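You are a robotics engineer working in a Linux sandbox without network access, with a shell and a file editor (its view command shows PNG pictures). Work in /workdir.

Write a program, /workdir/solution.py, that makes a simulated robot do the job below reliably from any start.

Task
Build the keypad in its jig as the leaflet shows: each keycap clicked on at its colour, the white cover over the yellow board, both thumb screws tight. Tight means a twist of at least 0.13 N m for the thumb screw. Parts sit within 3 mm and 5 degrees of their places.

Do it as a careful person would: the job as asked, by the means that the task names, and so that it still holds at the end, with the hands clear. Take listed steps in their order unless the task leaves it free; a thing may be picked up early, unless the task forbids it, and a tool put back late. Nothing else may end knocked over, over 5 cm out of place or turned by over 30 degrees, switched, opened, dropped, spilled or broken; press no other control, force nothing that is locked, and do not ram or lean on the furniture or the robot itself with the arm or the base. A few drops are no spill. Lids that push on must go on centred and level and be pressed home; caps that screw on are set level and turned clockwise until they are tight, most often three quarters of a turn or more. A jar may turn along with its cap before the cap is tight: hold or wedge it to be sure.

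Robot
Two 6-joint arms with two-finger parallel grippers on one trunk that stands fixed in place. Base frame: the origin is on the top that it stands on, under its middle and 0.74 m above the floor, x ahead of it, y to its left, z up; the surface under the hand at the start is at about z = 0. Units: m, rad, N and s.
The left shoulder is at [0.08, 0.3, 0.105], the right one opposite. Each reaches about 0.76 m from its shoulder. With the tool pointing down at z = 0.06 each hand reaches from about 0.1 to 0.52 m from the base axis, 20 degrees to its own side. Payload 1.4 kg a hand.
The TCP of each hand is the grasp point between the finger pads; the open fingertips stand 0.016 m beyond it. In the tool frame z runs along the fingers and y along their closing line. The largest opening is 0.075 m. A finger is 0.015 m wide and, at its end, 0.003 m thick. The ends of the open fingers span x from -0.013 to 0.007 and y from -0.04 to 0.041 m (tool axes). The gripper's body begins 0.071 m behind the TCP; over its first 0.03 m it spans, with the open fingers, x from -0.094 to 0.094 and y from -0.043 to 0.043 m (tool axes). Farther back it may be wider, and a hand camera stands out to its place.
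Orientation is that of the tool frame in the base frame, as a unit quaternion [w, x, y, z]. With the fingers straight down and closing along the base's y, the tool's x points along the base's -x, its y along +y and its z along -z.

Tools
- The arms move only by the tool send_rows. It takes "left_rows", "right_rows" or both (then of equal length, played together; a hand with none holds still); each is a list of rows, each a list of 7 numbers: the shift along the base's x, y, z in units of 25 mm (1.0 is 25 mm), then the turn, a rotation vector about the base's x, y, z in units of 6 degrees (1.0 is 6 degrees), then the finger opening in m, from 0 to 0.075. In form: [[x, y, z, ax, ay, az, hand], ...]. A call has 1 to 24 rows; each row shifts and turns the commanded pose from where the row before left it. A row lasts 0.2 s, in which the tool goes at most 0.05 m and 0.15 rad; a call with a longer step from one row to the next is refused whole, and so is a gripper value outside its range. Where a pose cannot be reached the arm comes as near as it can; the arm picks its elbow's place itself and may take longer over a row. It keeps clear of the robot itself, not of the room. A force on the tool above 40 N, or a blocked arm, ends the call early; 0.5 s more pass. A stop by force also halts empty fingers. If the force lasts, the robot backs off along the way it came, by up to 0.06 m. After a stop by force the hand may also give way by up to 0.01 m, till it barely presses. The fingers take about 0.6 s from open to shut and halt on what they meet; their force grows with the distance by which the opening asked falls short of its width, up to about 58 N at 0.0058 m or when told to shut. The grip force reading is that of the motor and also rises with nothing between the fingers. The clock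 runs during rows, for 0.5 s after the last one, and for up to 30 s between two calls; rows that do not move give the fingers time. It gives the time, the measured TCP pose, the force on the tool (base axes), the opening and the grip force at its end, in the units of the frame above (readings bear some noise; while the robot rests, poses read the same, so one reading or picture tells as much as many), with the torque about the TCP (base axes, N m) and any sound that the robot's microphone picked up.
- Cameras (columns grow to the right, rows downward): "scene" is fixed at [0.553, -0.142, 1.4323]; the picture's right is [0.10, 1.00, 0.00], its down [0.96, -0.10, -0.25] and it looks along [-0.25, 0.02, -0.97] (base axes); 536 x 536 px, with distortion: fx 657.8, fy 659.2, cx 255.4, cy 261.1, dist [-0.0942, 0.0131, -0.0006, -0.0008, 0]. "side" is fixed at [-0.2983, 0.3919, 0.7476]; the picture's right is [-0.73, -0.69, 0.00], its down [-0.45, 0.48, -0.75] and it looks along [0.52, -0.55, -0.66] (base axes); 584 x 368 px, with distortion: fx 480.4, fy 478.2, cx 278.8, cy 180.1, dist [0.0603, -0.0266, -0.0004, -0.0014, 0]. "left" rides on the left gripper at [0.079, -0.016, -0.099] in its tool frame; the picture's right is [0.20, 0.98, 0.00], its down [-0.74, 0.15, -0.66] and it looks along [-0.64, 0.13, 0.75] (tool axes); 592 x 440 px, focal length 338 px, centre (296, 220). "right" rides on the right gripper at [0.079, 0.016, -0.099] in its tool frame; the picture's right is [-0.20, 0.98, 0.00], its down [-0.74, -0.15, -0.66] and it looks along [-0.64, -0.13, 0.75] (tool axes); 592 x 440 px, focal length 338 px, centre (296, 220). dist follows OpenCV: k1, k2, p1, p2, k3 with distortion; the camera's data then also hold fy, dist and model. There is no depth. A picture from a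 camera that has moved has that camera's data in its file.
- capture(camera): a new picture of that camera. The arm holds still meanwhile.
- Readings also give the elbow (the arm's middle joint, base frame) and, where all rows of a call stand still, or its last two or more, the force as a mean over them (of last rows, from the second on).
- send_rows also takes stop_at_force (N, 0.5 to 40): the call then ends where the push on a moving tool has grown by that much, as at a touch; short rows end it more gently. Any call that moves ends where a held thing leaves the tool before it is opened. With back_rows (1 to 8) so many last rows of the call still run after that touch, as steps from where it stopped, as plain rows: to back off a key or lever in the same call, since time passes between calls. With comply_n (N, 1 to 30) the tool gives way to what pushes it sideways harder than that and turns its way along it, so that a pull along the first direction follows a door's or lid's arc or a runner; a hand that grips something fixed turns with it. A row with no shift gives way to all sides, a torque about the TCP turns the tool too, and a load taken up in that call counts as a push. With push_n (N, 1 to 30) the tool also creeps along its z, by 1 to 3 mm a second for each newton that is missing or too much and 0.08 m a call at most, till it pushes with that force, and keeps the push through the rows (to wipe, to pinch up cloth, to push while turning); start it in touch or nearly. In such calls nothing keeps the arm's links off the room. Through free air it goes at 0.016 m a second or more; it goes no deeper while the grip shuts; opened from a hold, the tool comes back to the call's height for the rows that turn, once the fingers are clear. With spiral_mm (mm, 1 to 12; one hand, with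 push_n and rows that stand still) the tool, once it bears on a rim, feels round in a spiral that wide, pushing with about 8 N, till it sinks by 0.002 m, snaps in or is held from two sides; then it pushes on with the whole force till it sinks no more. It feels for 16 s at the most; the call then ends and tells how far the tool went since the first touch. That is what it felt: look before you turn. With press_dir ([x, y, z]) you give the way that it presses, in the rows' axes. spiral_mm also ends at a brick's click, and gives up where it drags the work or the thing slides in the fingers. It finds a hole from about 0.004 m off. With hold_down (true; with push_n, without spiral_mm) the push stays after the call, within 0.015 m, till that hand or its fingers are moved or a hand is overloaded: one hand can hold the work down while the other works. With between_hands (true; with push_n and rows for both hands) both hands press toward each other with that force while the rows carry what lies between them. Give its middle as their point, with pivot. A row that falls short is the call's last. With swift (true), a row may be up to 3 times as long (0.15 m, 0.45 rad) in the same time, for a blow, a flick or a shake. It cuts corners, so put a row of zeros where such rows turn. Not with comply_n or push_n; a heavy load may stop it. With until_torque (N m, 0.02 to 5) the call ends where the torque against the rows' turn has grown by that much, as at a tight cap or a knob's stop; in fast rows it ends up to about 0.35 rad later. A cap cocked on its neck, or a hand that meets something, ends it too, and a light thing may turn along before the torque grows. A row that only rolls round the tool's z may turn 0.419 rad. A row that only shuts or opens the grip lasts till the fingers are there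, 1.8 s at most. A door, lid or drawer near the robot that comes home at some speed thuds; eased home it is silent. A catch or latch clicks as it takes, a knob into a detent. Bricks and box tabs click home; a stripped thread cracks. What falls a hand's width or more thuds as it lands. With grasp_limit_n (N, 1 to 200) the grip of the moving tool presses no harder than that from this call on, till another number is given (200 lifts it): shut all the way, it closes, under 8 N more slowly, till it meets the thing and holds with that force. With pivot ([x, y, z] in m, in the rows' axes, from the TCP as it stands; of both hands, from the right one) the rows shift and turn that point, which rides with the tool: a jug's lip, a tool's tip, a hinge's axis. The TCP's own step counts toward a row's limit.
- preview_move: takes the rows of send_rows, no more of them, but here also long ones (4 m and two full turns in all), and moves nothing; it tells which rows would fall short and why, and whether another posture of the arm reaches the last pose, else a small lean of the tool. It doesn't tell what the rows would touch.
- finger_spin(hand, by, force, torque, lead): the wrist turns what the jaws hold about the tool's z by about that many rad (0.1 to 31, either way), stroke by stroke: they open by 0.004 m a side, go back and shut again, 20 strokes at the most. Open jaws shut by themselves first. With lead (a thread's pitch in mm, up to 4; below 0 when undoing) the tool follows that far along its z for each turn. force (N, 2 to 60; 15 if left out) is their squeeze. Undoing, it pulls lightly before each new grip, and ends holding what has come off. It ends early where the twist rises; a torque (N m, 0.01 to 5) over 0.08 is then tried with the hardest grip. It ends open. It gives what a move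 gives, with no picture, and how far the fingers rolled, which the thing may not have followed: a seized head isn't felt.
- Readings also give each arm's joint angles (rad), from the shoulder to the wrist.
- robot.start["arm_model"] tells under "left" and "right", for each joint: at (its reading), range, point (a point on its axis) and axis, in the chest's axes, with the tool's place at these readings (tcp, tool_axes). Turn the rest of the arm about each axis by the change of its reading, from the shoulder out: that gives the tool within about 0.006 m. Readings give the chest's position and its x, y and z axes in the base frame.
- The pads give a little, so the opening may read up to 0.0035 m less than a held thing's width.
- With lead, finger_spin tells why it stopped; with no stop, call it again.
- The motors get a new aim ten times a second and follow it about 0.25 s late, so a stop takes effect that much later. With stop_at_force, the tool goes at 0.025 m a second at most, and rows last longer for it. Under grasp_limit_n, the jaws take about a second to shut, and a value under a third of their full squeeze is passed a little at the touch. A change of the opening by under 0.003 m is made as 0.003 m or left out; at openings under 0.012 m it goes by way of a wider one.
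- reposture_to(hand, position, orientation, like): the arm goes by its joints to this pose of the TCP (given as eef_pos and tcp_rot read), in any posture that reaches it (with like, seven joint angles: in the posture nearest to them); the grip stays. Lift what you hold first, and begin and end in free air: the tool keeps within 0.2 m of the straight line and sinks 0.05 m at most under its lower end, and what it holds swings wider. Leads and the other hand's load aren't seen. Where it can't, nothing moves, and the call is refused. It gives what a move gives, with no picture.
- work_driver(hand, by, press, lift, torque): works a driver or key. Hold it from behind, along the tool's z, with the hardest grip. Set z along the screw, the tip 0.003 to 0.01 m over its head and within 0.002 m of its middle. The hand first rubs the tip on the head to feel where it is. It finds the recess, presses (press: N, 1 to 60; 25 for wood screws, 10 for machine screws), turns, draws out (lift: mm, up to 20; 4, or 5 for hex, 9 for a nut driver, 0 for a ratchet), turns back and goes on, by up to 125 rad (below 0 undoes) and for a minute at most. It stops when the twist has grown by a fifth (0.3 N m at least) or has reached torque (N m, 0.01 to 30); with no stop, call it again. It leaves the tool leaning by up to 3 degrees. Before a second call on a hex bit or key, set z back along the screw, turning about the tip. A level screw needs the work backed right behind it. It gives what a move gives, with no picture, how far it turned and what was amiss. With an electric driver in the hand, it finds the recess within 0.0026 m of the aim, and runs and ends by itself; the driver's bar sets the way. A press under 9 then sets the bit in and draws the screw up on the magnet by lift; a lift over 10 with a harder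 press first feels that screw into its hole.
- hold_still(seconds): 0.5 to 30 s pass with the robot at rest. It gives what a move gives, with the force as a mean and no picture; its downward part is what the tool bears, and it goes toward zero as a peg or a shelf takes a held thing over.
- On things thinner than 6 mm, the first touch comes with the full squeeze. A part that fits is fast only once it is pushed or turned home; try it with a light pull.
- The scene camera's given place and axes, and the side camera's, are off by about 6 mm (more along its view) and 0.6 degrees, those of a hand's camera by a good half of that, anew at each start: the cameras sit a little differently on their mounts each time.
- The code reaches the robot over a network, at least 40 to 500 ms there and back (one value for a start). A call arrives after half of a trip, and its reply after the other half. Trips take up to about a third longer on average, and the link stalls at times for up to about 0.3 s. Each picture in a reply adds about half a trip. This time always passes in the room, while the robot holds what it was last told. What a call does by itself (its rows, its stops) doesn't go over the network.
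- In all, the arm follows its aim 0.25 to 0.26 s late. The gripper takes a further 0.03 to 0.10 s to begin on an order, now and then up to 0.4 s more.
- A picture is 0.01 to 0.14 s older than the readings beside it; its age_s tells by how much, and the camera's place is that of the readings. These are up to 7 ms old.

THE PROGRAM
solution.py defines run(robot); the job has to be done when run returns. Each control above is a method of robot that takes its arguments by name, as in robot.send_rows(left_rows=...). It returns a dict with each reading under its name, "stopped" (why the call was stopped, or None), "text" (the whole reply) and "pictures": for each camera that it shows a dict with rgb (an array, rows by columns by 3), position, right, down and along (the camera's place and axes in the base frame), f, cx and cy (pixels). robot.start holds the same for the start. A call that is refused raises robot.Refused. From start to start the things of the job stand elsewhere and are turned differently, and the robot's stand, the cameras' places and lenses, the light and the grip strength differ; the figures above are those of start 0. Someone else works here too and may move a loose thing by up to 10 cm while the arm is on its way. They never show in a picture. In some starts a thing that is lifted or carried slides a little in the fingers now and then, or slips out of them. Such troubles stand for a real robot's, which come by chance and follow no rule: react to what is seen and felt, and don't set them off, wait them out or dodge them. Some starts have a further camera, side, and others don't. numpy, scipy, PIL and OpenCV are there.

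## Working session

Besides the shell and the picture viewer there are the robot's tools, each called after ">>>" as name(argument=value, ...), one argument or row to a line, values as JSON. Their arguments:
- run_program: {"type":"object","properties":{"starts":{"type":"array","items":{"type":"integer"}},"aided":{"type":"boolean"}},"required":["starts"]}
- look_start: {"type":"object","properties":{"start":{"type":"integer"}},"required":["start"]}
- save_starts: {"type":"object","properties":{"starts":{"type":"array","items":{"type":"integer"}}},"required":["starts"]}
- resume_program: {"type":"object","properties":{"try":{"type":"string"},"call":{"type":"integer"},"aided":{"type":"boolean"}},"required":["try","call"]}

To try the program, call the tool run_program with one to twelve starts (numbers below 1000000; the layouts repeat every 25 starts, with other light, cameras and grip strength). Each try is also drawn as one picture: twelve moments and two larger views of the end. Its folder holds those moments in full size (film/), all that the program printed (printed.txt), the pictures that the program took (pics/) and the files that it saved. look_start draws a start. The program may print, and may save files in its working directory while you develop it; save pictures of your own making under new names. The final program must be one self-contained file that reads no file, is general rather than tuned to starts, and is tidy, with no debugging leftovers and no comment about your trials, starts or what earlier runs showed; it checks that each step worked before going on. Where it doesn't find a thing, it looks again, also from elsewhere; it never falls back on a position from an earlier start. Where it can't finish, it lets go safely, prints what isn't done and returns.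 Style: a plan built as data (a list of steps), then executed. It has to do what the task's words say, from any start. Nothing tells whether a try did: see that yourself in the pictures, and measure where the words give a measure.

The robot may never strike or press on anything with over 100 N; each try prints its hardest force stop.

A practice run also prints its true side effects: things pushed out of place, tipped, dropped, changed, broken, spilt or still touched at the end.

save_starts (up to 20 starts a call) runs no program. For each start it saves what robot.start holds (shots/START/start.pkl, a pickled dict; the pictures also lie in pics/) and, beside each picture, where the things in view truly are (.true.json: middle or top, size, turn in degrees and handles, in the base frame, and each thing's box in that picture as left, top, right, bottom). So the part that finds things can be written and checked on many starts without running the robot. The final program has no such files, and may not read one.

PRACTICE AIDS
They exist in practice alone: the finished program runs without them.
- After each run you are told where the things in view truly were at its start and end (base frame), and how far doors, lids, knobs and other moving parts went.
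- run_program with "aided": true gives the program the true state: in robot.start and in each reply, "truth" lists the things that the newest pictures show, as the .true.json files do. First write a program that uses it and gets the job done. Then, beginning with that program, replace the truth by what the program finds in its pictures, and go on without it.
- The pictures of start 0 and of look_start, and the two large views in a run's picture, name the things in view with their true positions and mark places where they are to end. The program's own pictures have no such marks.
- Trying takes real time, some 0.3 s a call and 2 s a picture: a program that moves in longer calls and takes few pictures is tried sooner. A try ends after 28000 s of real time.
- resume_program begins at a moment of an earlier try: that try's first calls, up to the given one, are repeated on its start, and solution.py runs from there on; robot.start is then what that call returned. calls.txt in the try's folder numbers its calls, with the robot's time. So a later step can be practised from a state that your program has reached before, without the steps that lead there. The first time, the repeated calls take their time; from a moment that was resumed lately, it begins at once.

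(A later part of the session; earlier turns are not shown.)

```bash
cd /workdir; cat src/80_job.py
```

```text
# ---------------------------------------------------------------- the job

NARROW, LOOSE, TOUCH = 0.004, 0.034, 8
BESIDE = (0, 0.008)
PARTS = [CASE, BOARD, COVER, SCREW, SCREW] + [CAPS[colour] for colour, _, _ in KEYS]
RINGS = [(0.2, 0.15, 0.0), (0.22, 0.1, 0.25), (0.14, 0.15, -0.6), (0.3, 0.15, 0.0)]
SWINGS = (-115, -82, -56, -28, 0, 25, 50, 85)
PECKS = np.array([(0, 0), (0, 0), (1, 0), (-1, 0), (0, 1), (0, -1), (0, 0), (2, 0), (-2, 0), (1, 1.5), (-1, -1.5),
                  (1, -1.5), (-1, 1.5), (0, 2.2), (0, -2.2)]) * MM


@dataclass
class Site:
    """Where a part goes on its base, how far above that it sticks if it misses the way in, and the push that seats it."""
    base: Kind
    at: np.ndarray
    ledge: float = 0.0
    force: float = TOUCH
    clicks: bool = False


def lookout(arm, swing, radius=0.19, height=0.15, pitch=0.0):
    """Joint readings for looking at the table from about that height; the swing, in degrees, counts outward."""
    for z in height - np.arange(4) * 0.01:
        joints = joints_for(arm.side, pose_of(arm.side, (np.radians(swing) * SIDES[arm.side], radius, z, np.pi + pitch, 0, 0)))
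        if arm.slack(joints) > 0.045:
            break
    return joints


def misfit(thing, T):
    """How far the thing's ends are from where pose T puts them: across, and up."""
    ends = [(0.0 if thing.kind.round else 0.09 * end, 0, 0) for end in ENDS]
    offsets = apply(thing.place, ends) - apply(T, ends)
    return norm(offsets[:, :2], axis=1).max(), offsets[:, 2].max()


class Job:
    def __init__(self, robot):
        self.robot = robot
        self.arms = [Arm(robot, side) for side in SIDES]
        self.overview = FixedCamera(robot, "scene", self.arms)
        self.world = World([*self.arms, self.overview])
        self.views, self.table, self.bare, self.misses, self.lost = [], None, False, [], {}
        self.unsure = None  # A place where things may not be as believed.
        self.bulk = np.vstack([apply(T, BULK[n].corners)[:, :2] for arm in self.arms
                               for n, T in enumerate(arm.frames(arm.joints)) if n in BULK] + [(-0.25, -0.3), (-0.25, 0.3)])

    def place(self, site):
        return self.world.of(site.base)[0].T @ site.at

    # ------------------------------------------------ getting about

    def room(self, arm):
        """Beyond the table's edge there may be a wall, except behind the robot and where it stood at the start."""
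        return Room(self.world, arm, self.other(arm), np.vstack([self.table, self.bulk]))

    def other(self, arm):
        return self.arms[arm is self.arms[0]]

    def travel(self, arm, joints, then=()):
        """Go to these joint readings by a clear way, if the robot can also go on to the readings in then."""
        self.park(self.other(arm))
        load = [load_points(arm.held.kind, arm.held.grip), arm.held] if arm.held else []
        stops = self.room(arm).route(arm.joints, joints, max(arm.opening, arm.width), *load)
        if not stops or not arm.accepts([*stops, *then]):
            arm.refused += then
            raise Refusal(f"the {arm.side} arm has no clear way")
        arm.away = True
        for stop in stops:
            arm.go(stop)

    def park(self, arm):
        if arm.away:
            self.travel(arm, arm.parked)
            arm.away = False

    def approach(self, arm, kind, T):
        """Go to above tool pose T."""
        self.travel(arm, arm.joints_at(above(kind, T)), [arm.joints_at(T)])

    # ------------------------------------------------ looking

    def calibrate(self):
        """Find where the hands' cameras truly sit."""
        pictures = self.robot.start["pictures"]
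        self.views = [self.overview.view_of(pictures["scene"])]
        for arm in self.arms:
            picture, swing = pictures[arm.side], np.degrees(arm.joints[0]) * SIDES[arm.side]
            for inward in (0, 15, 30, 45, None):
                if arm.calibrate(picture):
                    break
                if inward is None:
                    raise Trouble(f"the {arm.side} camera does not show the fingers")
                arm.opening = OPEN
                arm.go(lookout(arm, swing - inward))
                picture = self.robot.capture(camera=arm.side)["pictures"][arm.side]
            self.views.append(arm.view_of(picture))
        return True

    def survey(self):
        """Look over the table with both hands, choose where they park, and find the jig and the leaflet."""
        world, views = self.world, self.views
        for arm in self.arms:
            arm.opening = NARROW
            arm.go(lookout(arm, np.degrees(arm.joints[0]) * SIDES[arm.side]))
        for arm in self.arms:
            for swing, radius in ((-82, 0.21), (-58, 0.19), (-30, 0.19), (0, 0.19)):
                arm.go(lookout(arm, swing, radius))
                views.append(arm.capture())
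            arm.parked = arm.joints
        for eye in (*self.arms, self.overview):
            eye.hue = table_hue(world, [view for view in views if view.eye is eye])
        self.table = Overhead(world, views, 0).table()
        for arm in self.arms:
            for swing in range(10, 60, 10):
                if self.room(arm).gaps(lookout(arm, swing), 0.03).min() < 0.012:
                    break
                arm.parked = lookout(arm, swing)
            arm.go(arm.parked)
            views.append(arm.capture())
        views.append(self.overview.capture())
        self.table = Overhead(world, views, 0).table()
        if search(world, views, [JIG], within(self.table, CELLS) > 0.02):
            raise Trouble("the jig is not to be seen")
        overhead = Overhead(world, views, 0)
        self.table = overhead.table()
        world.add(LEAFLET, overhead.leaflet(world.of(JIG)[0])[1], doubt(5, 0.2, 0.05, 1))
        return True

    def find_parts(self):
        if not self.take_stock(self.views):
            self.seek(self.views, fallen=False)
        self.views = []
        return True

    def missing(self):
        return list((Counter(PARTS) - Counter(thing.kind for thing in self.world.things)).elements())

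    def take_stock(self, views, fallen=False, least=FAINT):
        """Find the missing parts in these views, and the free table; tells whether all parts are accounted for."""
        world, known = self.world, list(self.world.things)
        misses = sum(norm(CELLS - place, axis=-1) < 0.015 for place in self.misses)
        reach = np.min([norm(CELLS - shoulder(side)[:2], axis=-1) for side in SIDES], 0)
        allowed = (within(self.table, CELLS) > 0.012) & (misses < 2) & (reach < 0.66)
        block = [BLOCK] * (SCREW in self.missing() and not world.of(BLOCK))
        search(world, views, [kind for kind in self.missing() if not kind.round] + block, allowed, fallen, least)
        unseen = search(world, views, [kind for kind in self.missing() if kind.round], allowed, fallen, least)
        for kind in unseen * (least < FAINT):
            clearness, T = next(strays(world, views, kind, allowed))
            if clearness > 0.15:
                world.add(kind, T, doubt(1, 1, 0.05, 0.01))
        for thing in (thing for thing in world.things[:] if thing not in known):
            thing.vague = fallen and thing.kind.round
            if thing.kind is CASE:
                self.orient(thing, views)
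            under = [rest for rest in world.of(REST) if norm(rest.T[:2, 3] - thing.T[:2, 3]) < 0.04]
            if thing.kind is BOARD and abs(thing.T[2, 3] - RAISED) < 0.001 and tilt(thing.T) < 0.01 and not under:
                for rest in world.of(REST):
                    world.forget(rest)
                world.add(REST, flat(*thing.T[:2, 3], heading(thing.T)), doubt(1, 0.2, 0.05, 1))
        self.bare |= (Overhead(world, views, 0).bare > 0.6) | footprints(world.things, 0.02)
        return not self.missing()

    def orient(self, case, views):
        """Tell at which end the case has its cable gland: by the views, and by how it lay before it was lost."""
        views, before = best_views(self.world, views, case), self.lost.pop(CASE, np.zeros((4, 4)))[:3, 0]
        case.T = max(case.T, case.T @ flat(0, 0, np.pi),
                     key=lambda T: gland_evidence(self.world, views, T) + 0.05 * before @ T[:3, 0])

    def glance(self, arm, joints):
        """A list with the view from these joint readings, or an empty one if the arm can't get there."""
        if arm.slack(joints) > 0.04 and self.room(arm).gaps(joints, max(arm.opening, 0.03)).min() > 0.008:
            with suppress(Refusal):
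                self.travel(arm, joints)
                return [arm.capture()]
        return []

    def circle(self, place, height):
        """Views of a place from up to three sides, with the tool that high over it."""
        views = []
        for arm in sorted(self.arms, key=lambda arm: norm(place - shoulder(arm.side)[:2])):
            arm.opening = 0.0 if arm.held else NARROW if height > 0.08 else LOOSE
            facing = flat(*place, np.arctan2(*(place - shoulder(arm.side)[:2])[::-1]), height)
            for roll in np.radians([105, 0, -105, -55, 55]):
                poses = (facing @ pose(rotation=turn((0, -lean, 0)) @ DOWN) @ flat(0, 0, roll) for lean in LEANS)
                views += next(filter(None, (self.glance(arm, arm.joints_at(T)) for T in poses)), [])
                if len(views) == 3:
                    return views
        return views

    def sweep(self, ring, swings=SWINGS):
        """Views from all round the arms' feet, and from above."""
        views = []
        for arm in self.arms:
            arm.opening = 0.0 if arm.held else NARROW
            for swing in swings:
                views += self.glance(arm, lookout(arm, swing, *ring))
            self.park(arm)
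        return views + [self.overview.capture()]

    def rounds(self, fallen):
        """Lists of views from more and more places, each with how well a part has to show by then."""
        if self.unsure is not None:
            yield self.circle(self.unsure, 0.125), CLEAR
        if fallen:
            yield self.sweep(RINGS[0], SWINGS[1:-1]), CLEAR
            jig = self.world.of(JIG)[0].T
            yield [view for end in ENDS for view in self.circle(apply(jig, (0.08 * end, 0, 0))[:2], 0.11)], FAINT
        for ring in RINGS[1:]:
            yield self.sweep(ring), FAINT - 0.03 * (fallen and ring is RINGS[-1])

    def seek(self, views=(), fallen=True):
        """Look over the table again until all loose things are accounted for."""
        world, views = self.world, list(views)
        for more, least in self.rounds(fallen):
            views += more
            bare, place = Overhead(world, views, 0).bare > 0.6, self.unsure
            for thing in [thing for thing in world.things if thing.kind in (*PARTS, BLOCK) and not (thing.fitted or thing.holder)]:
                near = place is None or norm(thing.middle[:2] - place) < 0.18
                if thing.stray or near and bare[footprints([thing])].mean() > 0.4 and evidence(world, views, thing) < 0.5:
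                    self.lose(thing)
            self.unsure = None
            if self.take_stock(views, fallen, least):
                break

    def inspect(self, thing):
        """Look at a thing from several sides, to tell how it stands or lies."""
        world, kind, middle = self.world, thing.kind, thing.middle
        views, thing.vague = self.circle(middle[:2], middle[2] + (0.057 if kind.round else 0.12)), False
        if kind is CASE:
            self.orient(thing, views)
        proof = identify(world, views, thing) if views and kind.round else 1.0
        if proof < CLEAR and surface(world, middle[None, :2])[0] > 0:
            thing.stray = True
            clearness, T = next(strays(world, views, kind, norm(CELLS - middle[:2], axis=-1) < 0.012))
            if clearness > 0.2:
                return self.take_as_stray(thing, apply(T, UP * kind.width / 2))
        if proof < 0.6:
            self.miss(thing)
        thing.stray = False

    def take_as_stray(self, thing, middle):
        """Have a round thing gripped by its middle, however it lies, and brought to where it can be seen to."""
        self.world.relocate(thing, pose(middle - UP * (thing.kind.waist + 0.002)), doubt(1, 1, 0.05, 0.01))
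        thing.stray = True

    def look(self, arm):
        """Correct the beliefs about the held thing and those near the hand by a new picture; tells which were seen."""
        world, view, seen = self.world, arm.capture(), []
        if arm.held and not arm.held.stray and world.observe_held(view, arm.held):
            seen.append(arm.held)
        screened = arm.held and not arm.held.kind.round  # Too little shows of what is fitted under a long part.
        for thing in sorted(world.things, key=lambda thing: -thing.kind.shape.radius):
            near = norm(thing.T[:3, 3] - arm.T[:3, 3]) < 0.12 + thing.kind.shape.radius
            buried = thing.fitted and (screened or thing.kind in (CASE, *CAPS.values()))
            plain = thing.kind not in (LEAFLET, REST) and not (thing.stray or buried)
            if near and plain and not thing.holder and world.observe(view, thing).score > 0.5:
                seen.append(thing)
        return seen

    def lose(self, thing):
        self.unsure, self.lost[thing.kind] = thing.middle[:2], thing.place
        self.world.forget(thing)

    def miss(self, thing, reason="is not where it was"):
        self.misses.append(thing.middle[:2])
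        self.lose(thing)
        raise Trouble(f"the {thing.kind.name} {reason}")

    # ------------------------------------------------ handling

    def pick(self, thing, grasp):
        arm, kind, hold, bite = grasp.room.arm, thing.kind, grasp.hold, grasp.bite
        thing.T, thing.bite = grasp.T @ inverse(hold), bite  # A round thing's frame is spun to suit the hold.
        roomy = grasp.room.gaps(arm.joints_at(grasp.T), max(bite.openings), without=thing).min() > 0.005
        arm.opening = opening = max(bite.openings) if roomy else min(bite.openings)
        self.approach(arm, kind, grasp.T)
        arm.refused.append(arm.joints_at(grasp.T))  # Unless this hold works, the next try takes another.
        for _ in range(2):
            self.world.loosen(thing, doubt(1.5, 0, 0, 0.7 if not kind.round else 3 * (abs(thing.T[2, 2]) < 0.9)))
            if thing not in self.look(arm) and not thing.stray:
                self.miss(thing)
            if norm(difference(above(kind, thing.T @ hold), arm.T)[:2]) < 0.004:
                break
            arm.move(above(kind, thing.T @ hold))
        T = thing.T @ hold
        if not arm.accepts([arm.joints_at(T)]):
            raise Refusal(f"the {arm.side} arm can't get down to the {kind.name}")
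        if arm.lower(above(kind, T), T, TOUCH, 0.12) and arm.T[2, 3] > T[2, 3] + 0.003:
            self.unsure = T[:2, 3]
            raise Trouble(f"the fingers met something on the way to the {kind.name}")
        if arm.settle(T) > 0.0045:
            raise Refusal(f"the {arm.side} arm does not get down to the {kind.name}")
        if bite is not kind.bites[0]:  # A shallow bite takes all the depth that there is.
            arm.lower(T, shifted(T, -0.003 * thing.T[:3, 2]), TOUCH, 0.1)
        arm.grip(0.0)
        if not arm.grips(thing):
            arm.grip(opening)
            if thing.stray:
                self.miss(thing)
            thing.vague = kind.round
            raise Trouble(f"the fingers missed the {kind.name}")
        arm.refused.pop()
        thing.holder, arm.held, thing.grip = arm, thing, inverse(arm.T) @ thing.T
        thing.grip[1, 3] = 0
        arm.move(above(kind, arm.T), 0.2)
        if thing not in self.look(arm) and not kind.round:
            arm.lower(arm.T, shifted(T, -0.005 * UP), TOUCH, 0.08)
            self.let_go(arm)
            raise Trouble(f"the {kind.name} is not seen in the fingers")

    def put(self, thing, site, grasp):
        """Bring the held thing down on the site, feeling for the way in until it is seated, and let go."""
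        arm, kind, base = thing.holder, thing.kind, self.world.of(site.base)[0]
        spin = inverse(self.place(site)) @ grasp.T @ thing.grip
        lead_in = site.ledge + 0.003

        def over(height, aside=(0, 0)):
            T = self.place(site) @ spin @ inverse(thing.grip)
            return shifted(T, UP * height + aside[0] * np.cross(T[:3, 1], UP) + aside[1] * T[:3, 1])

        def line_up(height, tolerance):
            """Hover at that height over the site; tells whether the thing is seen to be about in line with it."""
            for _ in range(3):
                arm.move(over(height), 0.2)
                self.world.loosen(base, doubt(0.1, 0, 0, 0.03) * base.fitted)
                seen = self.look(arm)
                off = misfit(thing, self.place(site))[0] if base in seen or not kind.round else np.inf
                if off < tolerance:
                    break
            return off < 0.005

        def press(aside, force):
            if not arm.lower(over(lead_in, aside), over(-0.004 - force / 1500, aside), force, 0.03):
                arm.relax()

        self.approach(arm, kind, grasp.T)
        self.look(arm)
        arm.heard, grip, in_line = "", thing.grip, False
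        if kind is SCREW and site.ledge:  # Its depth is all that tells that it is in, so first touch down beside the hole.
            arm.move(over(lead_in, BESIDE), 0.2)
            press(BESIDE, TOUCH)
            self.feel(thing, site, site.ledge)
        for n, aside in enumerate(PECKS):
            if site.ledge:
                if not (in_line or kind.round):  # A long part has to be in line before it is level with what stands on the base.
                    line_up(kind.hover - 0.01, 0.0025)
                in_line = line_up(lead_in, 0.002)
                if not in_line:
                    continue
            else:
                arm.move(over(0.008), 0.2)
            press(aside, site.force + 8 * (site.clicks and n > 0))
            if self.seated(thing, site):
                return self.let_go(arm)
            if kind.round:
                self.feel(thing, site, 0.0015)
        thing.vague, thing.grip = True, grip if kind.round else thing.grip
        arm.move(above(kind, arm.T), 0.2)
        raise Trouble(f"the {kind.name} does not go home")

    def seated(self, thing, site):
        """Whether the held thing has gone home."""
        if not thing.kind.round:
            self.look(thing.holder)
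        height = misfit(thing, self.place(site))[1]
        if not site.ledge and height > 0.01:
            self.unsure = thing.middle[:2]
            raise Trouble(f"something lies where the {thing.kind.name} was to be set down")
        return "snap" in thing.holder.heard if site.clicks else not site.ledge or height < site.ledge / 2.5

    def feel(self, thing, site, lowest):
        """The held thing bears on the site, between that height and the ledge: correct its grip, most along the line of sight."""
        arm, height = thing.holder, misfit(thing, self.place(site))[1]
        up, sight = arm.T[2, :3], unit(apply(thing.grip, UP * thing.kind.level) - arm.mount[:3, 3])
        way = 0.05 * up + sight * (sight @ up)
        thing.grip = shifted(thing.grip, way / (way @ up) * np.clip(np.clip(height, lowest, site.ledge) - height, -0.005, 0.005))

    def let_go(self, arm):
        thing, place = arm.held, arm.held.place
        thing.holder = arm.held = None
        arm.grip(min(max(min(thing.bite.openings), arm.width + 0.006), OPEN))
        thing.vague |= not upright(place)
        self.world.relocate(thing, flat(*place[:2, 3], heading(place), place[2, 3]) if upright(place) else place,
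                            doubt(1, 1, 0.3, 0.01 if thing.kind.round else 0.5))
        arm.move(above(thing.kind, arm.T), 0.2)

    def set_down(self, thing, place, grasp):
        self.put(thing, Site(JIG, inverse(self.world.of(JIG)[0].T) @ place), grasp)
        if upright(thing.T):
            self.world.relocate(thing, flat(*thing.T[:2, 3], heading(thing.T), place[2, 3]),
                                doubt(0.7, 0.2, 0.05, 0.01 if thing.kind.round else 0.3))
        thing.vague, thing.stray = thing.vague or thing.stray or thing.kind is SCREW, False

    def fit(self, kind, site):
        """Do the next leg in bringing a loose part of this kind to its site; tells whether it is seated there."""
        world = self.world
        if self.unsure is not None or all(thing.fitted for thing in world.of(kind)):
            self.seek()
        goal, loose = self.place(site), [thing for thing in world.of(kind) if not thing.fitted]
        if not loose:
            raise Absence(f"no {kind.name} is to be seen")
        thing = min(loose, key=lambda thing: (not thing.holder, norm(thing.T[:3, 3] - goal[:3, 3])))
        if thing.vague and not thing.holder:
            self.inspect(thing)
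        leg = plan_move([self.room(arm) for arm in self.arms], thing, goal, lambda: free_spots(world, thing, self.table, self.bare))
        if not leg:
            for arm in self.arms:
                arm.refused.clear()
            thing.vague = False
            if kind.round and not (thing.holder or thing.stray or upright(thing.T)):
                self.take_as_stray(thing, thing.middle)
            elif not thing.holder:
                self.miss(thing, "is out of reach")
            raise Trouble(f"there is no way to bring the {kind.name} to its place")
        take, place, put = leg
        arm = take.room.arm
        if not thing.holder:
            self.pick(thing, take)
        elif place is not goal:
            self.set_down(thing, place, put)
        else:
            self.put(thing, site, put)
            self.confirm(thing, site, arm)
        return thing.fitted

    def confirm(self, thing, site, arm):
        """Count the thing as fitted, on its base; a long part has to be seen there once the hand is off it."""
        world, T = self.world, self.place(site)
        if not thing.kind.round:
            if thing not in self.look(arm) and evidence(world, self.circle(thing.middle[:2], 0.125), thing) < FAINT:
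                self.miss(thing, "is not seen in its place")
            T = self.place(site)
            if max(misfit(thing, T)) > 0.0028:
                return
            T = nudged(T, difference(thing.T, T) * (0.5, 0.5, 0, 0, 0, 0.5))
        world.attach(thing, world.of(site.base)[0], T, doubt(1, 0.5, 0.05, 0.01) if thing.kind.round else doubt(0.7, 0.2, 0.05, 0.3))
        thing.fitted = True

    def stroke_range(self, screw, T):
        """The arm, and the poses of its tool, for the longest clear clockwise stroke on the screw at T."""
        strokes = []
        for room in map(self.room, self.arms):
            poses = T @ SPINS @ next(holds(SCREW))[2]
            rolls = joints_for(room.arm.side, poses)[:, 5]
            run = []
            for n in np.argsort(rolls):
                cost = room.cost(screw, poses[n], LOOSE) if -1.3 < rolls[n] < 1.45 else np.inf
                run = (run + [(cost, poses[n])])[-11:] if cost < 6 else []
                if len(run) > 2:
                    strokes.append((np.mean([cost for cost, _ in run]) + 30 / len(run), room.arm, [T for _, T in run]))
        if not strokes:
            raise Trouble("there is no room to turn the thumb screw")
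        return min(strokes, key=lambda stroke: stroke[0])[1:]

    def tighten(self, kind, site):
        """Turn the screw at this site, stroke by stroke, until two strokes running end at the full twist."""
        goal = self.place(site)
        screw = next((thing for thing in self.world.of(kind) if thing.fitted and misfit(thing, goal)[0] < 0.01), None)
        if not screw:
            self.fit(kind, site)
            return False
        arm, poses = self.stroke_range(screw, shifted(goal, -0.0015 * UP))
        angle = min((len(poses) - 1) * 2 * np.pi / len(SPINS), 2.55)
        arm.opening = LOOSE
        self.approach(arm, kind, poses[0])
        self.look(arm)
        T = arm.centred(shifted(poses[0], (screw.T - goal)[:3, 3] * (1, 1, 0) + (self.place(site) - goal)[2, 3] * UP), angle)
        if arm.lower(above(kind, T), T, TOUCH, 0.12) and arm.T[2, 3] > T[2, 3] + 0.003:
            raise Trouble("the fingers met something on the way to the thumb screw")
        ends = ["", ""]
        while not all("twist" in end for end in ends[-2:]):
            if len(ends) * angle > 70:
                raise Trouble("the thumb screw does not get tight")
            arm.move(T, 1.0)
            arm.settle(T)
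            ends.append(arm.spin(angle))
            screw.turned += angle * (not ends[-1])
            if all("hold nothing" in end for end in ends[-2:]):
                self.lose(screw)
                raise Trouble("the thumb screw is not in its hole")
        arm.grip(LOOSE)
        arm.move(above(kind, arm.T))
        if screw.turned < 12:
            raise Trouble("the thumb screw binds before it is down")
        return True

    def clear(self):
        for arm in self.arms:
            self.park(arm)
        return True

    # ------------------------------------------------ when things go wrong

    def recover(self):
        """Note what has been dropped, and lift the hands out of the work."""
        for arm in self.arms:
            if arm.held and not arm.grips(arm.held):
                self.lose(arm.held)
                arm.held = None
            height = arm.T[2, 3]
            if arm.away and height < 0.08:
                with suppress(Trouble, self.robot.Refused):
                    arm.go(self.room(arm).raised(arm.joints, min(height + 0.035, 0.085)), 0.2, True)

    def lay_aside(self, arm):
        """Set the held thing down on the nearest free spot."""
        thing = arm.held
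        take, spots = Grasp(self.room(arm), 0.0, thing.bite, inverse(thing.grip)), free_spots(self.world, thing, self.table, self.bare)[0]
        for spot in sorted(spots, key=lambda spot: norm(spot[:2, 3] - arm.T[:2, 3]))[:300]:
            for grasp in grasps([take], thing, spot):
                return self.set_down(thing, spot, grasp)

    def give_up(self):
        """Set down what is held, on a free spot or else on what lies under it, and take the hands away."""
        for arm in self.arms:
            with suppress(Trouble, self.robot.Refused):
                if arm.held:
                    self.lay_aside(arm)
            with suppress(Trouble, self.robot.Refused):
                if arm.held:
                    arm.lower(arm.T, shifted(arm.T, -UP * arm.held.place[2, 3]), TOUCH, 0.08)
                    self.let_go(arm)
            with suppress(Trouble, self.robot.Refused):
                self.park(arm)

    def carry_out(self, skill, arguments):
        """Work at one step until its skill finds it done; tells whether it came to that."""
        patience = 120
        while patience > 0:
            try:
                if skill(self, *arguments):
                    return True
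                patience -= 3
            except (Trouble, self.robot.Refused) as trouble:
                print("Trouble:", trouble)
                self.recover()
                patience -= getattr(trouble, "cost", Trouble.cost)
        return False


# Each step: what it is, the skill that does it, and the skill's arguments.
HOLES = {name: Site(COVER, flat(x, 0, 0, 0.0165), 0.0065) for name, x in (("first", -0.106), ("second", 0.106))}
PLAN = [
    ("check the cameras", Job.calibrate, ()),
    ("find the jig", Job.survey, ()),
    ("find the parts", Job.find_parts, ()),
    ("set the case into the jig", Job.fit, (CASE, Site(JIG, flat(0, 0, 0, 0.008), 0.008, 14))),
    ("set the board onto its pins", Job.fit, (BOARD, Site(CASE, flat(0, 0, 0, 0.018), 0.0055, 9))),
    *((f"click on a {colour} keycap", Job.fit, (CAPS[colour], Site(BOARD, flat(x * MM, y * MM, 0, 0.0056), 0.0048, 18, True)))
      for colour, x, y in KEYS),
    ("put on the cover", Job.fit, (COVER, Site(BOARD, flat(0, 0, 0, -0.006), 0.008, 10))),
    *((f"put in the {name} thumb screw", Job.fit, (SCREW, site)) for name, site in HOLES.items()),
    *((f"tighten the {name} thumb screw", Job.tighten, (SCREW, site)) for name, site in HOLES.items()),
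    ("take the hands away", Job.clear, ()),
]
```

```bash
cd /workdir; cat src/74_planner.py
```

```text
# ---------------------------------------------------------------- planning

BULK = {n: Shape([(corners, "finger") for corners in solids], 25.0) for n, solids in LINK_SOLIDS.items()}
MAST = Shape([(corners, "finger") for corners in POLE], 99.0)
TIP = 0.016
EXTREMES = np.array([(-0.092, 0, -0.05, 1), (0.105, 0, -0.082, 1), (0, 0, TIP, 1)])  # The heel, the camera and the tips.
DETOUR = 2.5
LEANS = np.radians([0, 10, -10, 20, -20, 28, -28, 36, -36])
SLANTS = {50: 0.0, 57: 0.5, 90: 1.0, 140: 0.5, 147: 0.0}
SPINS = np.array([flat(0, 0, yaw) for yaw in np.radians(np.arange(0, 360, 15))])
SPOTS = np.mgrid[-0.2:0.5:0.03, -0.57:0.6:0.03].reshape(2, -1).T


@lru_cache(None)
def finger_points(millimetres):
    fingers = Shape(finger_solids(millimetres, heel=True), 10.0)
    return np.unique(np.vstack([fingers.corners, fingers.points]), axis=0)


def holds(kind):
    """The ways to hold a thing, as (cost, bite, the tool's pose in the thing's frame); it leans about its closing line."""
    for choice, bite in enumerate(kind.bites):
        for yaw, along, lean in product((0, np.pi)[:2 - kind.round], bite.places, LEANS):
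            tips = flat(along, 0, yaw, bite.tips + 0.005 * abs(np.sin(lean)))
            yield ((lean / 0.3) ** 2 + (along / 0.045) ** 2 + 6 * choice, bite,
                   tips @ pose(rotation=turn((0, -lean, 0)) @ DOWN) @ pose((0, 0, -TIP)))


def slanted_holds(kind, steepest=180):
    """The ways to hold a round thing that has toppled: the tool is at an angle to its axis."""
    for (slant, cost), side in product(SLANTS.items(), ENDS):
        if slant <= steepest:
            tips = pose(UP * kind.waist, turn((0, side * np.radians(slant), 0)) @ DOWN)
            yield cost, kind.bites[0], tips @ pose((0, 0, 0.0038 - TIP))


def guard_gap(side, frames, opening):
    """How far the hand is from where the robot stops it to keep clear of itself."""
    finger = FINGER_BALLS + (0, opening / 2, 0, 0)
    balls = np.vstack([finger, finger * (1, -1, 1, 1), HAND_BALLS * (1, SIDES[side], 1, 1)])
    points, gaps = apply(frames[6], balls[:, :3]), []
    for n, middle, half, rounding in GUARDED:
        beyond = abs((points if n is None else apply(inverse(frames[n]), points)) / MM - middle) - half
        gaps.append((norm(beyond.clip(0), axis=1) - rounding) * MM - balls[:, 3])
    return np.min(gaps)


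def above(kind, T):
    """The pose from which the tool goes down to pose T on such a thing, square to its closing line."""
    return shifted(T, (UP - T[:3, 1] * T[2, 1]) * max(kind.hover, 0.048 + TIP - T[2, 3]))


def strain(joints):
    """The cost of being near the joints' limits or far round with the wrist."""
    return np.maximum(0, 1 - slack(joints) / 0.14) ** 2 * 3 + 0.05 * joints[..., 5] ** 2


class Room:
    """What one arm has to keep clear of while the other is parked."""

    def __init__(self, world, arm, other, walls):
        self.arm, self.walls = arm, ConvexHull(walls).equations
        self.things = [(thing, inverse(thing.T)) for thing in world.things if not thing.holder]
        self.robot = [(BULK[n], inverse(T)) for n, T in enumerate(other.frames(other.parked)) if n in BULK]

    def gaps(self, joints, opening, load=np.zeros((0, 3)), without=None):
        """How far the arm, with a load's points in its tool frame, is from itself, the table and each other obstacle."""
        frames = self.arm.frames(joints)
        fingers, body, load = (apply(frames[-1], points) for points in (finger_points(round(opening / MM)), BULK[6].points, load))
        whole = np.vstack([fingers, body, load] + [apply(frames[n], BULK[n].points) for n in (2, 3, 4)])
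        low = whole[whole[:, 2] < 0.1]

        def gap(shape, into, points):
            return shape.distance(apply(into, points)).min(initial=1.0)

        return np.array([
            guard_gap(self.arm.side, link_frames(self.arm.side, joints), opening) - 0.003,
            guard_gap(self.arm.side, frames, opening),
            min(3 * fingers[:, 2].min(), body[:, 2].min() - 0.004, load[:, 2].min(initial=1.0)),
            min(gap(BULK[n], inverse(frames[n]), load) for n in (0, 2)),
            -(whole[:, :2] @ self.walls[:, :2].T + self.walls[:, 2]).max(),
            MAST.distance(whole).min() - 0.005,
            min(gap(shape, into, whole[::2]) for shape, into in self.robot) - 0.03,
            *(gap(LEAFLET.shape, into, whole) - 0.008 if thing.kind is LEAFLET else gap(thing.kind.shape, into, low)
              for thing, into in self.things if thing is not without)])

    def poses(self, kind, T, hold):
        """The tool's poses in this hold on such a thing at T, with a first guess at the cost of each."""
        on_end = abs(T[..., 2, 2]).min() > 0.95
        poses = T[..., None, :, :] @ (SPINS[::1 if on_end else len(SPINS) // 2] if kind.round else SPINS[:1]) @ hold
        first = poses.reshape(-1, 4, 4)[0]
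        raised = poses + (pose(UP * norm(above(kind, first) - first)) - np.eye(4))
        guesses = np.maximum(*(strain(joints_for(self.arm.side, each)) for each in (poses, raised)))
        return poses, np.where((poses[..., 2, :] @ EXTREMES.T).min(-1) > -0.001, guesses, np.inf)

    def cost(self, thing, T, opening):
        """The cost of coming down to pose T on the thing; infinite where that can't be done."""
        poses = np.array([T, above(thing.kind, T)])
        joints = np.vstack([[self.arm.joints_at(each, 2) for each in poses], joints_for(self.arm.side, poses)])
        least_slack, least_gap = (0.02, -0.002) if thing.holder else (0.035, 0.001)  # No grip is quite as planned.
        if slack(joints).min() < least_slack or any(abs(joints[0] - refused).max() < 0.1 for refused in self.arm.refused):
            return np.inf
        gaps = np.minimum(*(self.gaps(each, opening, without=thing) for each in joints[:2]))
        crowding = np.maximum(0, 1 - gaps / 0.012) ** 2
        return strain(joints).max() + 3 * crowding.sum() if gaps.min() > least_gap else np.inf

    def stance(self, thing, T, hold, opening):
        """The best pose of the tool in this hold on the thing at T, as (cost, pose)."""
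        poses, guesses = self.poses(thing.kind, T, hold)
        best = np.inf, None
        for n in np.argsort(guesses):
            if guesses[n] > min(best[0] - 0.1, 5):
                break
            cost = self.cost(thing, poses[n], opening)
            best = (cost, poses[n]) if cost < best[0] else best
        return best

    def raised(self, joints, height):
        """The joints with the tool lifted to that height, and drawn in as far as that takes."""
        posture = posture_of(self.arm.side, link_frames(self.arm.side, joints)[-1])
        for inward in np.arange(0, 0.15, 0.005):
            lifted = joints_for(self.arm.side, pose_of(self.arm.side, posture + (0, -inward, max(0, height - posture[2]), 0, 0, 0)))
            if self.arm.slack(lifted) > 0.04:
                return lifted
        return joints

    def waypoints(self, start, goal):
        """Joint angles at random, more or less between start and goal, with the hand well up."""
        random = np.random.default_rng(0)
        first, last = (posture_of(self.arm.side, link_frames(self.arm.side, joints)[-1]) for joints in (start, goal))
        for _ in range(250):
            posture = first + (last - first) * random.uniform(-0.1, 1.1, 6) + random.normal(0, (0.15, 0, 0, 0.1, 0.05, 0.4))
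            posture[1:3] = random.uniform((0.15, 0.08), (0.42, 0.16))
            joints = joints_for(self.arm.side, pose_of(self.arm.side, posture))
            if self.arm.slack(joints) > 0.04:
                yield joints

    def route(self, start, goal, opening, load=np.zeros((0, 3)), without=None):
        """The joint angles to pass from start to goal, or None where there is no clear way."""
        ends = np.minimum(*(self.gaps(joints, opening, load, without) for joints in (start, goal)))
        least = np.minimum(0.012, ends - 0.001)

        def clear(*stops):
            counts = [int(distance(a, b) / 0.03) + 1 for a, b in zip(stops, stops[1:])]
            passed = np.vstack([np.linspace(b, a, count, endpoint=False) for a, b, count in zip(stops, stops[1:], counts)])
            return all((self.gaps(joints, opening, load, without) >= least).all()
                       for joints in np.random.default_rng(0).permutation(passed))

        if clear(start, goal):
            return [goal]
        for height in (0.08, 0.1, 0.125, 0.15):
            stops = [start, self.raised(start, height), self.raised(goal, height), goal]
            if clear(*stops):
                return stops[1:]
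        trees = [[[end]] + [[end, up] for up in [self.raised(end, 0.11)] if clear(end, up)] for end in (start, goal)]
        for joints in filter(lambda joints: clear(joints, joints), self.waypoints(start, goal)):
            links = [next((way + [joints] for way in sorted(tree, key=lambda way: distance(way[-1], joints))[:3]
                           if clear(way[-1], joints)), None) for tree in trees]
            if all(links):
                stops = links[0] + links[1][-2::-1]
                for n in range(len(stops) - 2, 0, -1):
                    if clear(stops[n - 1], stops[n + 1]):
                        del stops[n]
                return stops[1:]
            for tree, link in zip(trees, links):
                tree += [link] * bool(link)


def load_points(kind, grip):
    return apply(grip, kind.shape.points[::len(kind.shape.points) // (60 if kind.round else 400)])


@dataclass
class Grasp:
    """One arm's hold on a thing, and the pose of its tool for that at one place."""
    room: Room
    cost: float
    bite: Bite
    hold: np.ndarray
    T: np.ndarray = None


def grasps(ways, thing, T):
    """Those of the grasps in which the thing can be held at T, with the cost of that added; the best first."""
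    stances = ((way, *way.room.stance(thing, T, way.hold, min(way.bite.openings))) for way in ways)
    return sorted((replace(way, cost=way.cost + more, T=stance) for way, more, stance in stances if more < np.inf),
                  key=lambda grasp: grasp.cost)


def free_spots(world, thing, table, bare):
    """Level poses where the thing would lie clear of everything, with the cost of what is near."""
    kind = thing.kind
    others = [other for other in world.things if other is not thing and not other.holder]
    free = bare & (within(table, CELLS) > 0.03) & ~footprints(others)
    room = cv2.distanceTransform(np.uint8(free), cv2.DIST_L2, 5) * CELL
    spots = (np.array([flat(x, y) for x, y in SPOTS])[:, None] @ SPINS[:1 if kind.round else None]).reshape(-1, 4, 4)
    length = np.ptp(kind.shape.corners[:, 0]) - kind.width + 0.03 * (not kind.round)
    spines = (spots @ np.array([(along, 0, 0, 1) for along in np.linspace(-0.5, 0.5, 9) * length]).T)[:, :2]
    rows, columns = np.int32((spines - CELLS[0, 0, :, None]) / CELL).transpose(1, 0, 2)
    margin = room[rows.clip(0, room.shape[0] - 1), columns.clip(0, room.shape[1] - 1)].min(1) - kind.width / 2
    from_feet = np.min([norm(spots[:, :2, 3] - (x, y), axis=1) for x, y, _, _ in FEET], 0)
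    costs = 3 * np.maximum(0, 1 - margin / 0.04) ** 2 + 6 * np.maximum(0, 1 - from_feet / 0.22) ** 2
    rests = [rest.T @ flat(0, 0, yaw, RAISED) for rest in world.of(REST) * (kind is BOARD) for yaw in (0, np.pi)]
    return np.array([*rests, *spots[margin > 0.01]]), np.r_[np.zeros(len(rests)), costs[margin > 0.01]]


def relays(thing, takes, gives, spots, costs, tip=0):
    """Ways by a spot where one grasp ends and the next begins, as (cost, take, spot, grasp there).

    A round thing may be let go tipped by so many degrees; it then drops onto its nearest face."""
    def guess(found, places):
        return np.min([grasp.cost + grasp.room.poses(thing.kind, places, grasp.hold)[1].min(-1) for grasp in found], 0)

    takes, gives = ([grasp for n, grasp in enumerate(found) if sum(g.room is grasp.room for g in found[:n]) < 6]
                    for found in (takes, gives))
    ends = spots
    if tip:
        spots, costs = (spots[::3, None] @ SPINS).reshape(-1, 4, 4), costs[::3].repeat(len(SPINS))
        spots, ends = (spots @ thing.kind.tipped(np.radians(angle)) for angle in (tip, 90 * round(tip / 90)))
    guesses, options = costs + guess(takes, spots) + guess(gives, ends), []
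    for n in np.argsort(guesses)[:16]:
        if guesses[n] == np.inf or len(options) >= 3 and guesses[n] > min(option[0] for option in options) - 0.3:
            break
        puts, regrasps = grasps(takes, thing, spots[n]), grasps(gives, thing, ends[n])
        for put in puts[:2] * bool(regrasps):
            take = next(take for take in takes if take.hold is put.hold and take.room is put.room)
            options.append((DETOUR + costs[n] + put.cost + regrasps[0].cost, take, spots[n], put))
    return options


def plan_move(rooms, thing, goal, spots):
    """The next leg in bringing a thing to its goal, as (grasp that takes it, where it goes, grasp there), or None."""
    kind = thing.kind

    def ways(choice):
        return [Grasp(room, *way) for way in choice for room in rooms]

    def finishing(found):
        """The grasps in which the thing can be pressed home; the wrist gives way where the tool leans far out from it."""
        firm = [way for way in found if kind is SCREW or norm((way.hold[:3, :3] @ LINKS[5])[:2]) < 0.105]
        return grasps(firm, thing, goal)

    def best(options):
        for _, take, place, put in sorted(options, key=lambda option: option[0])[:12]:
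            arm = take.room.arm
            start = arm.joints if thing.holder else arm.joints_at(above(kind, take.T))
            if take.room.route(start, arm.joints_at(above(kind, put.T)), take.bite.width,
                               load_points(kind, inverse(take.hold)), thing):
                return take, place, put

    def stages(toppled):
        """The tilts at which to set the thing down on the way, and the grasps that may take it on from there."""
        if not toppled or kind is not SCREW:
            yield 22 * toppled, finishing(ways(holds(kind)))
        if toppled:
            slanted = ways(slanted_holds(kind, 60))
            gives = finishing(slanted) if kind is SCREW else slanted
            yield from ((90, gives), (112, gives))

    if thing.holder:
        takes = [Grasp(room, 0.0, thing.bite, inverse(thing.grip)) for room in rooms if room.arm is thing.holder]
    else:
        takes = grasps(ways(slanted_holds(kind) if kind.round and not upright(thing.T) else holds(kind)), thing, thing.T)
    if not takes:
        return None
    toppled = takes[0].hold[2, 2] > -0.72
    options = [(put.cost, take, goal, put) for take in takes if not (thing.vague or thing.stray or toppled and kind is not SCREW)
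               for put in finishing([take])]
    leg = best(option for option in options if option[0] < DETOUR + (2 if thing.holder else takes[0].cost))
    for tip, gives in () if leg else stages(toppled):
        options += relays(thing, takes, gives, *spots(), tip) if gives else []
        leg = best(options)
        if leg:
            break
    return leg
```

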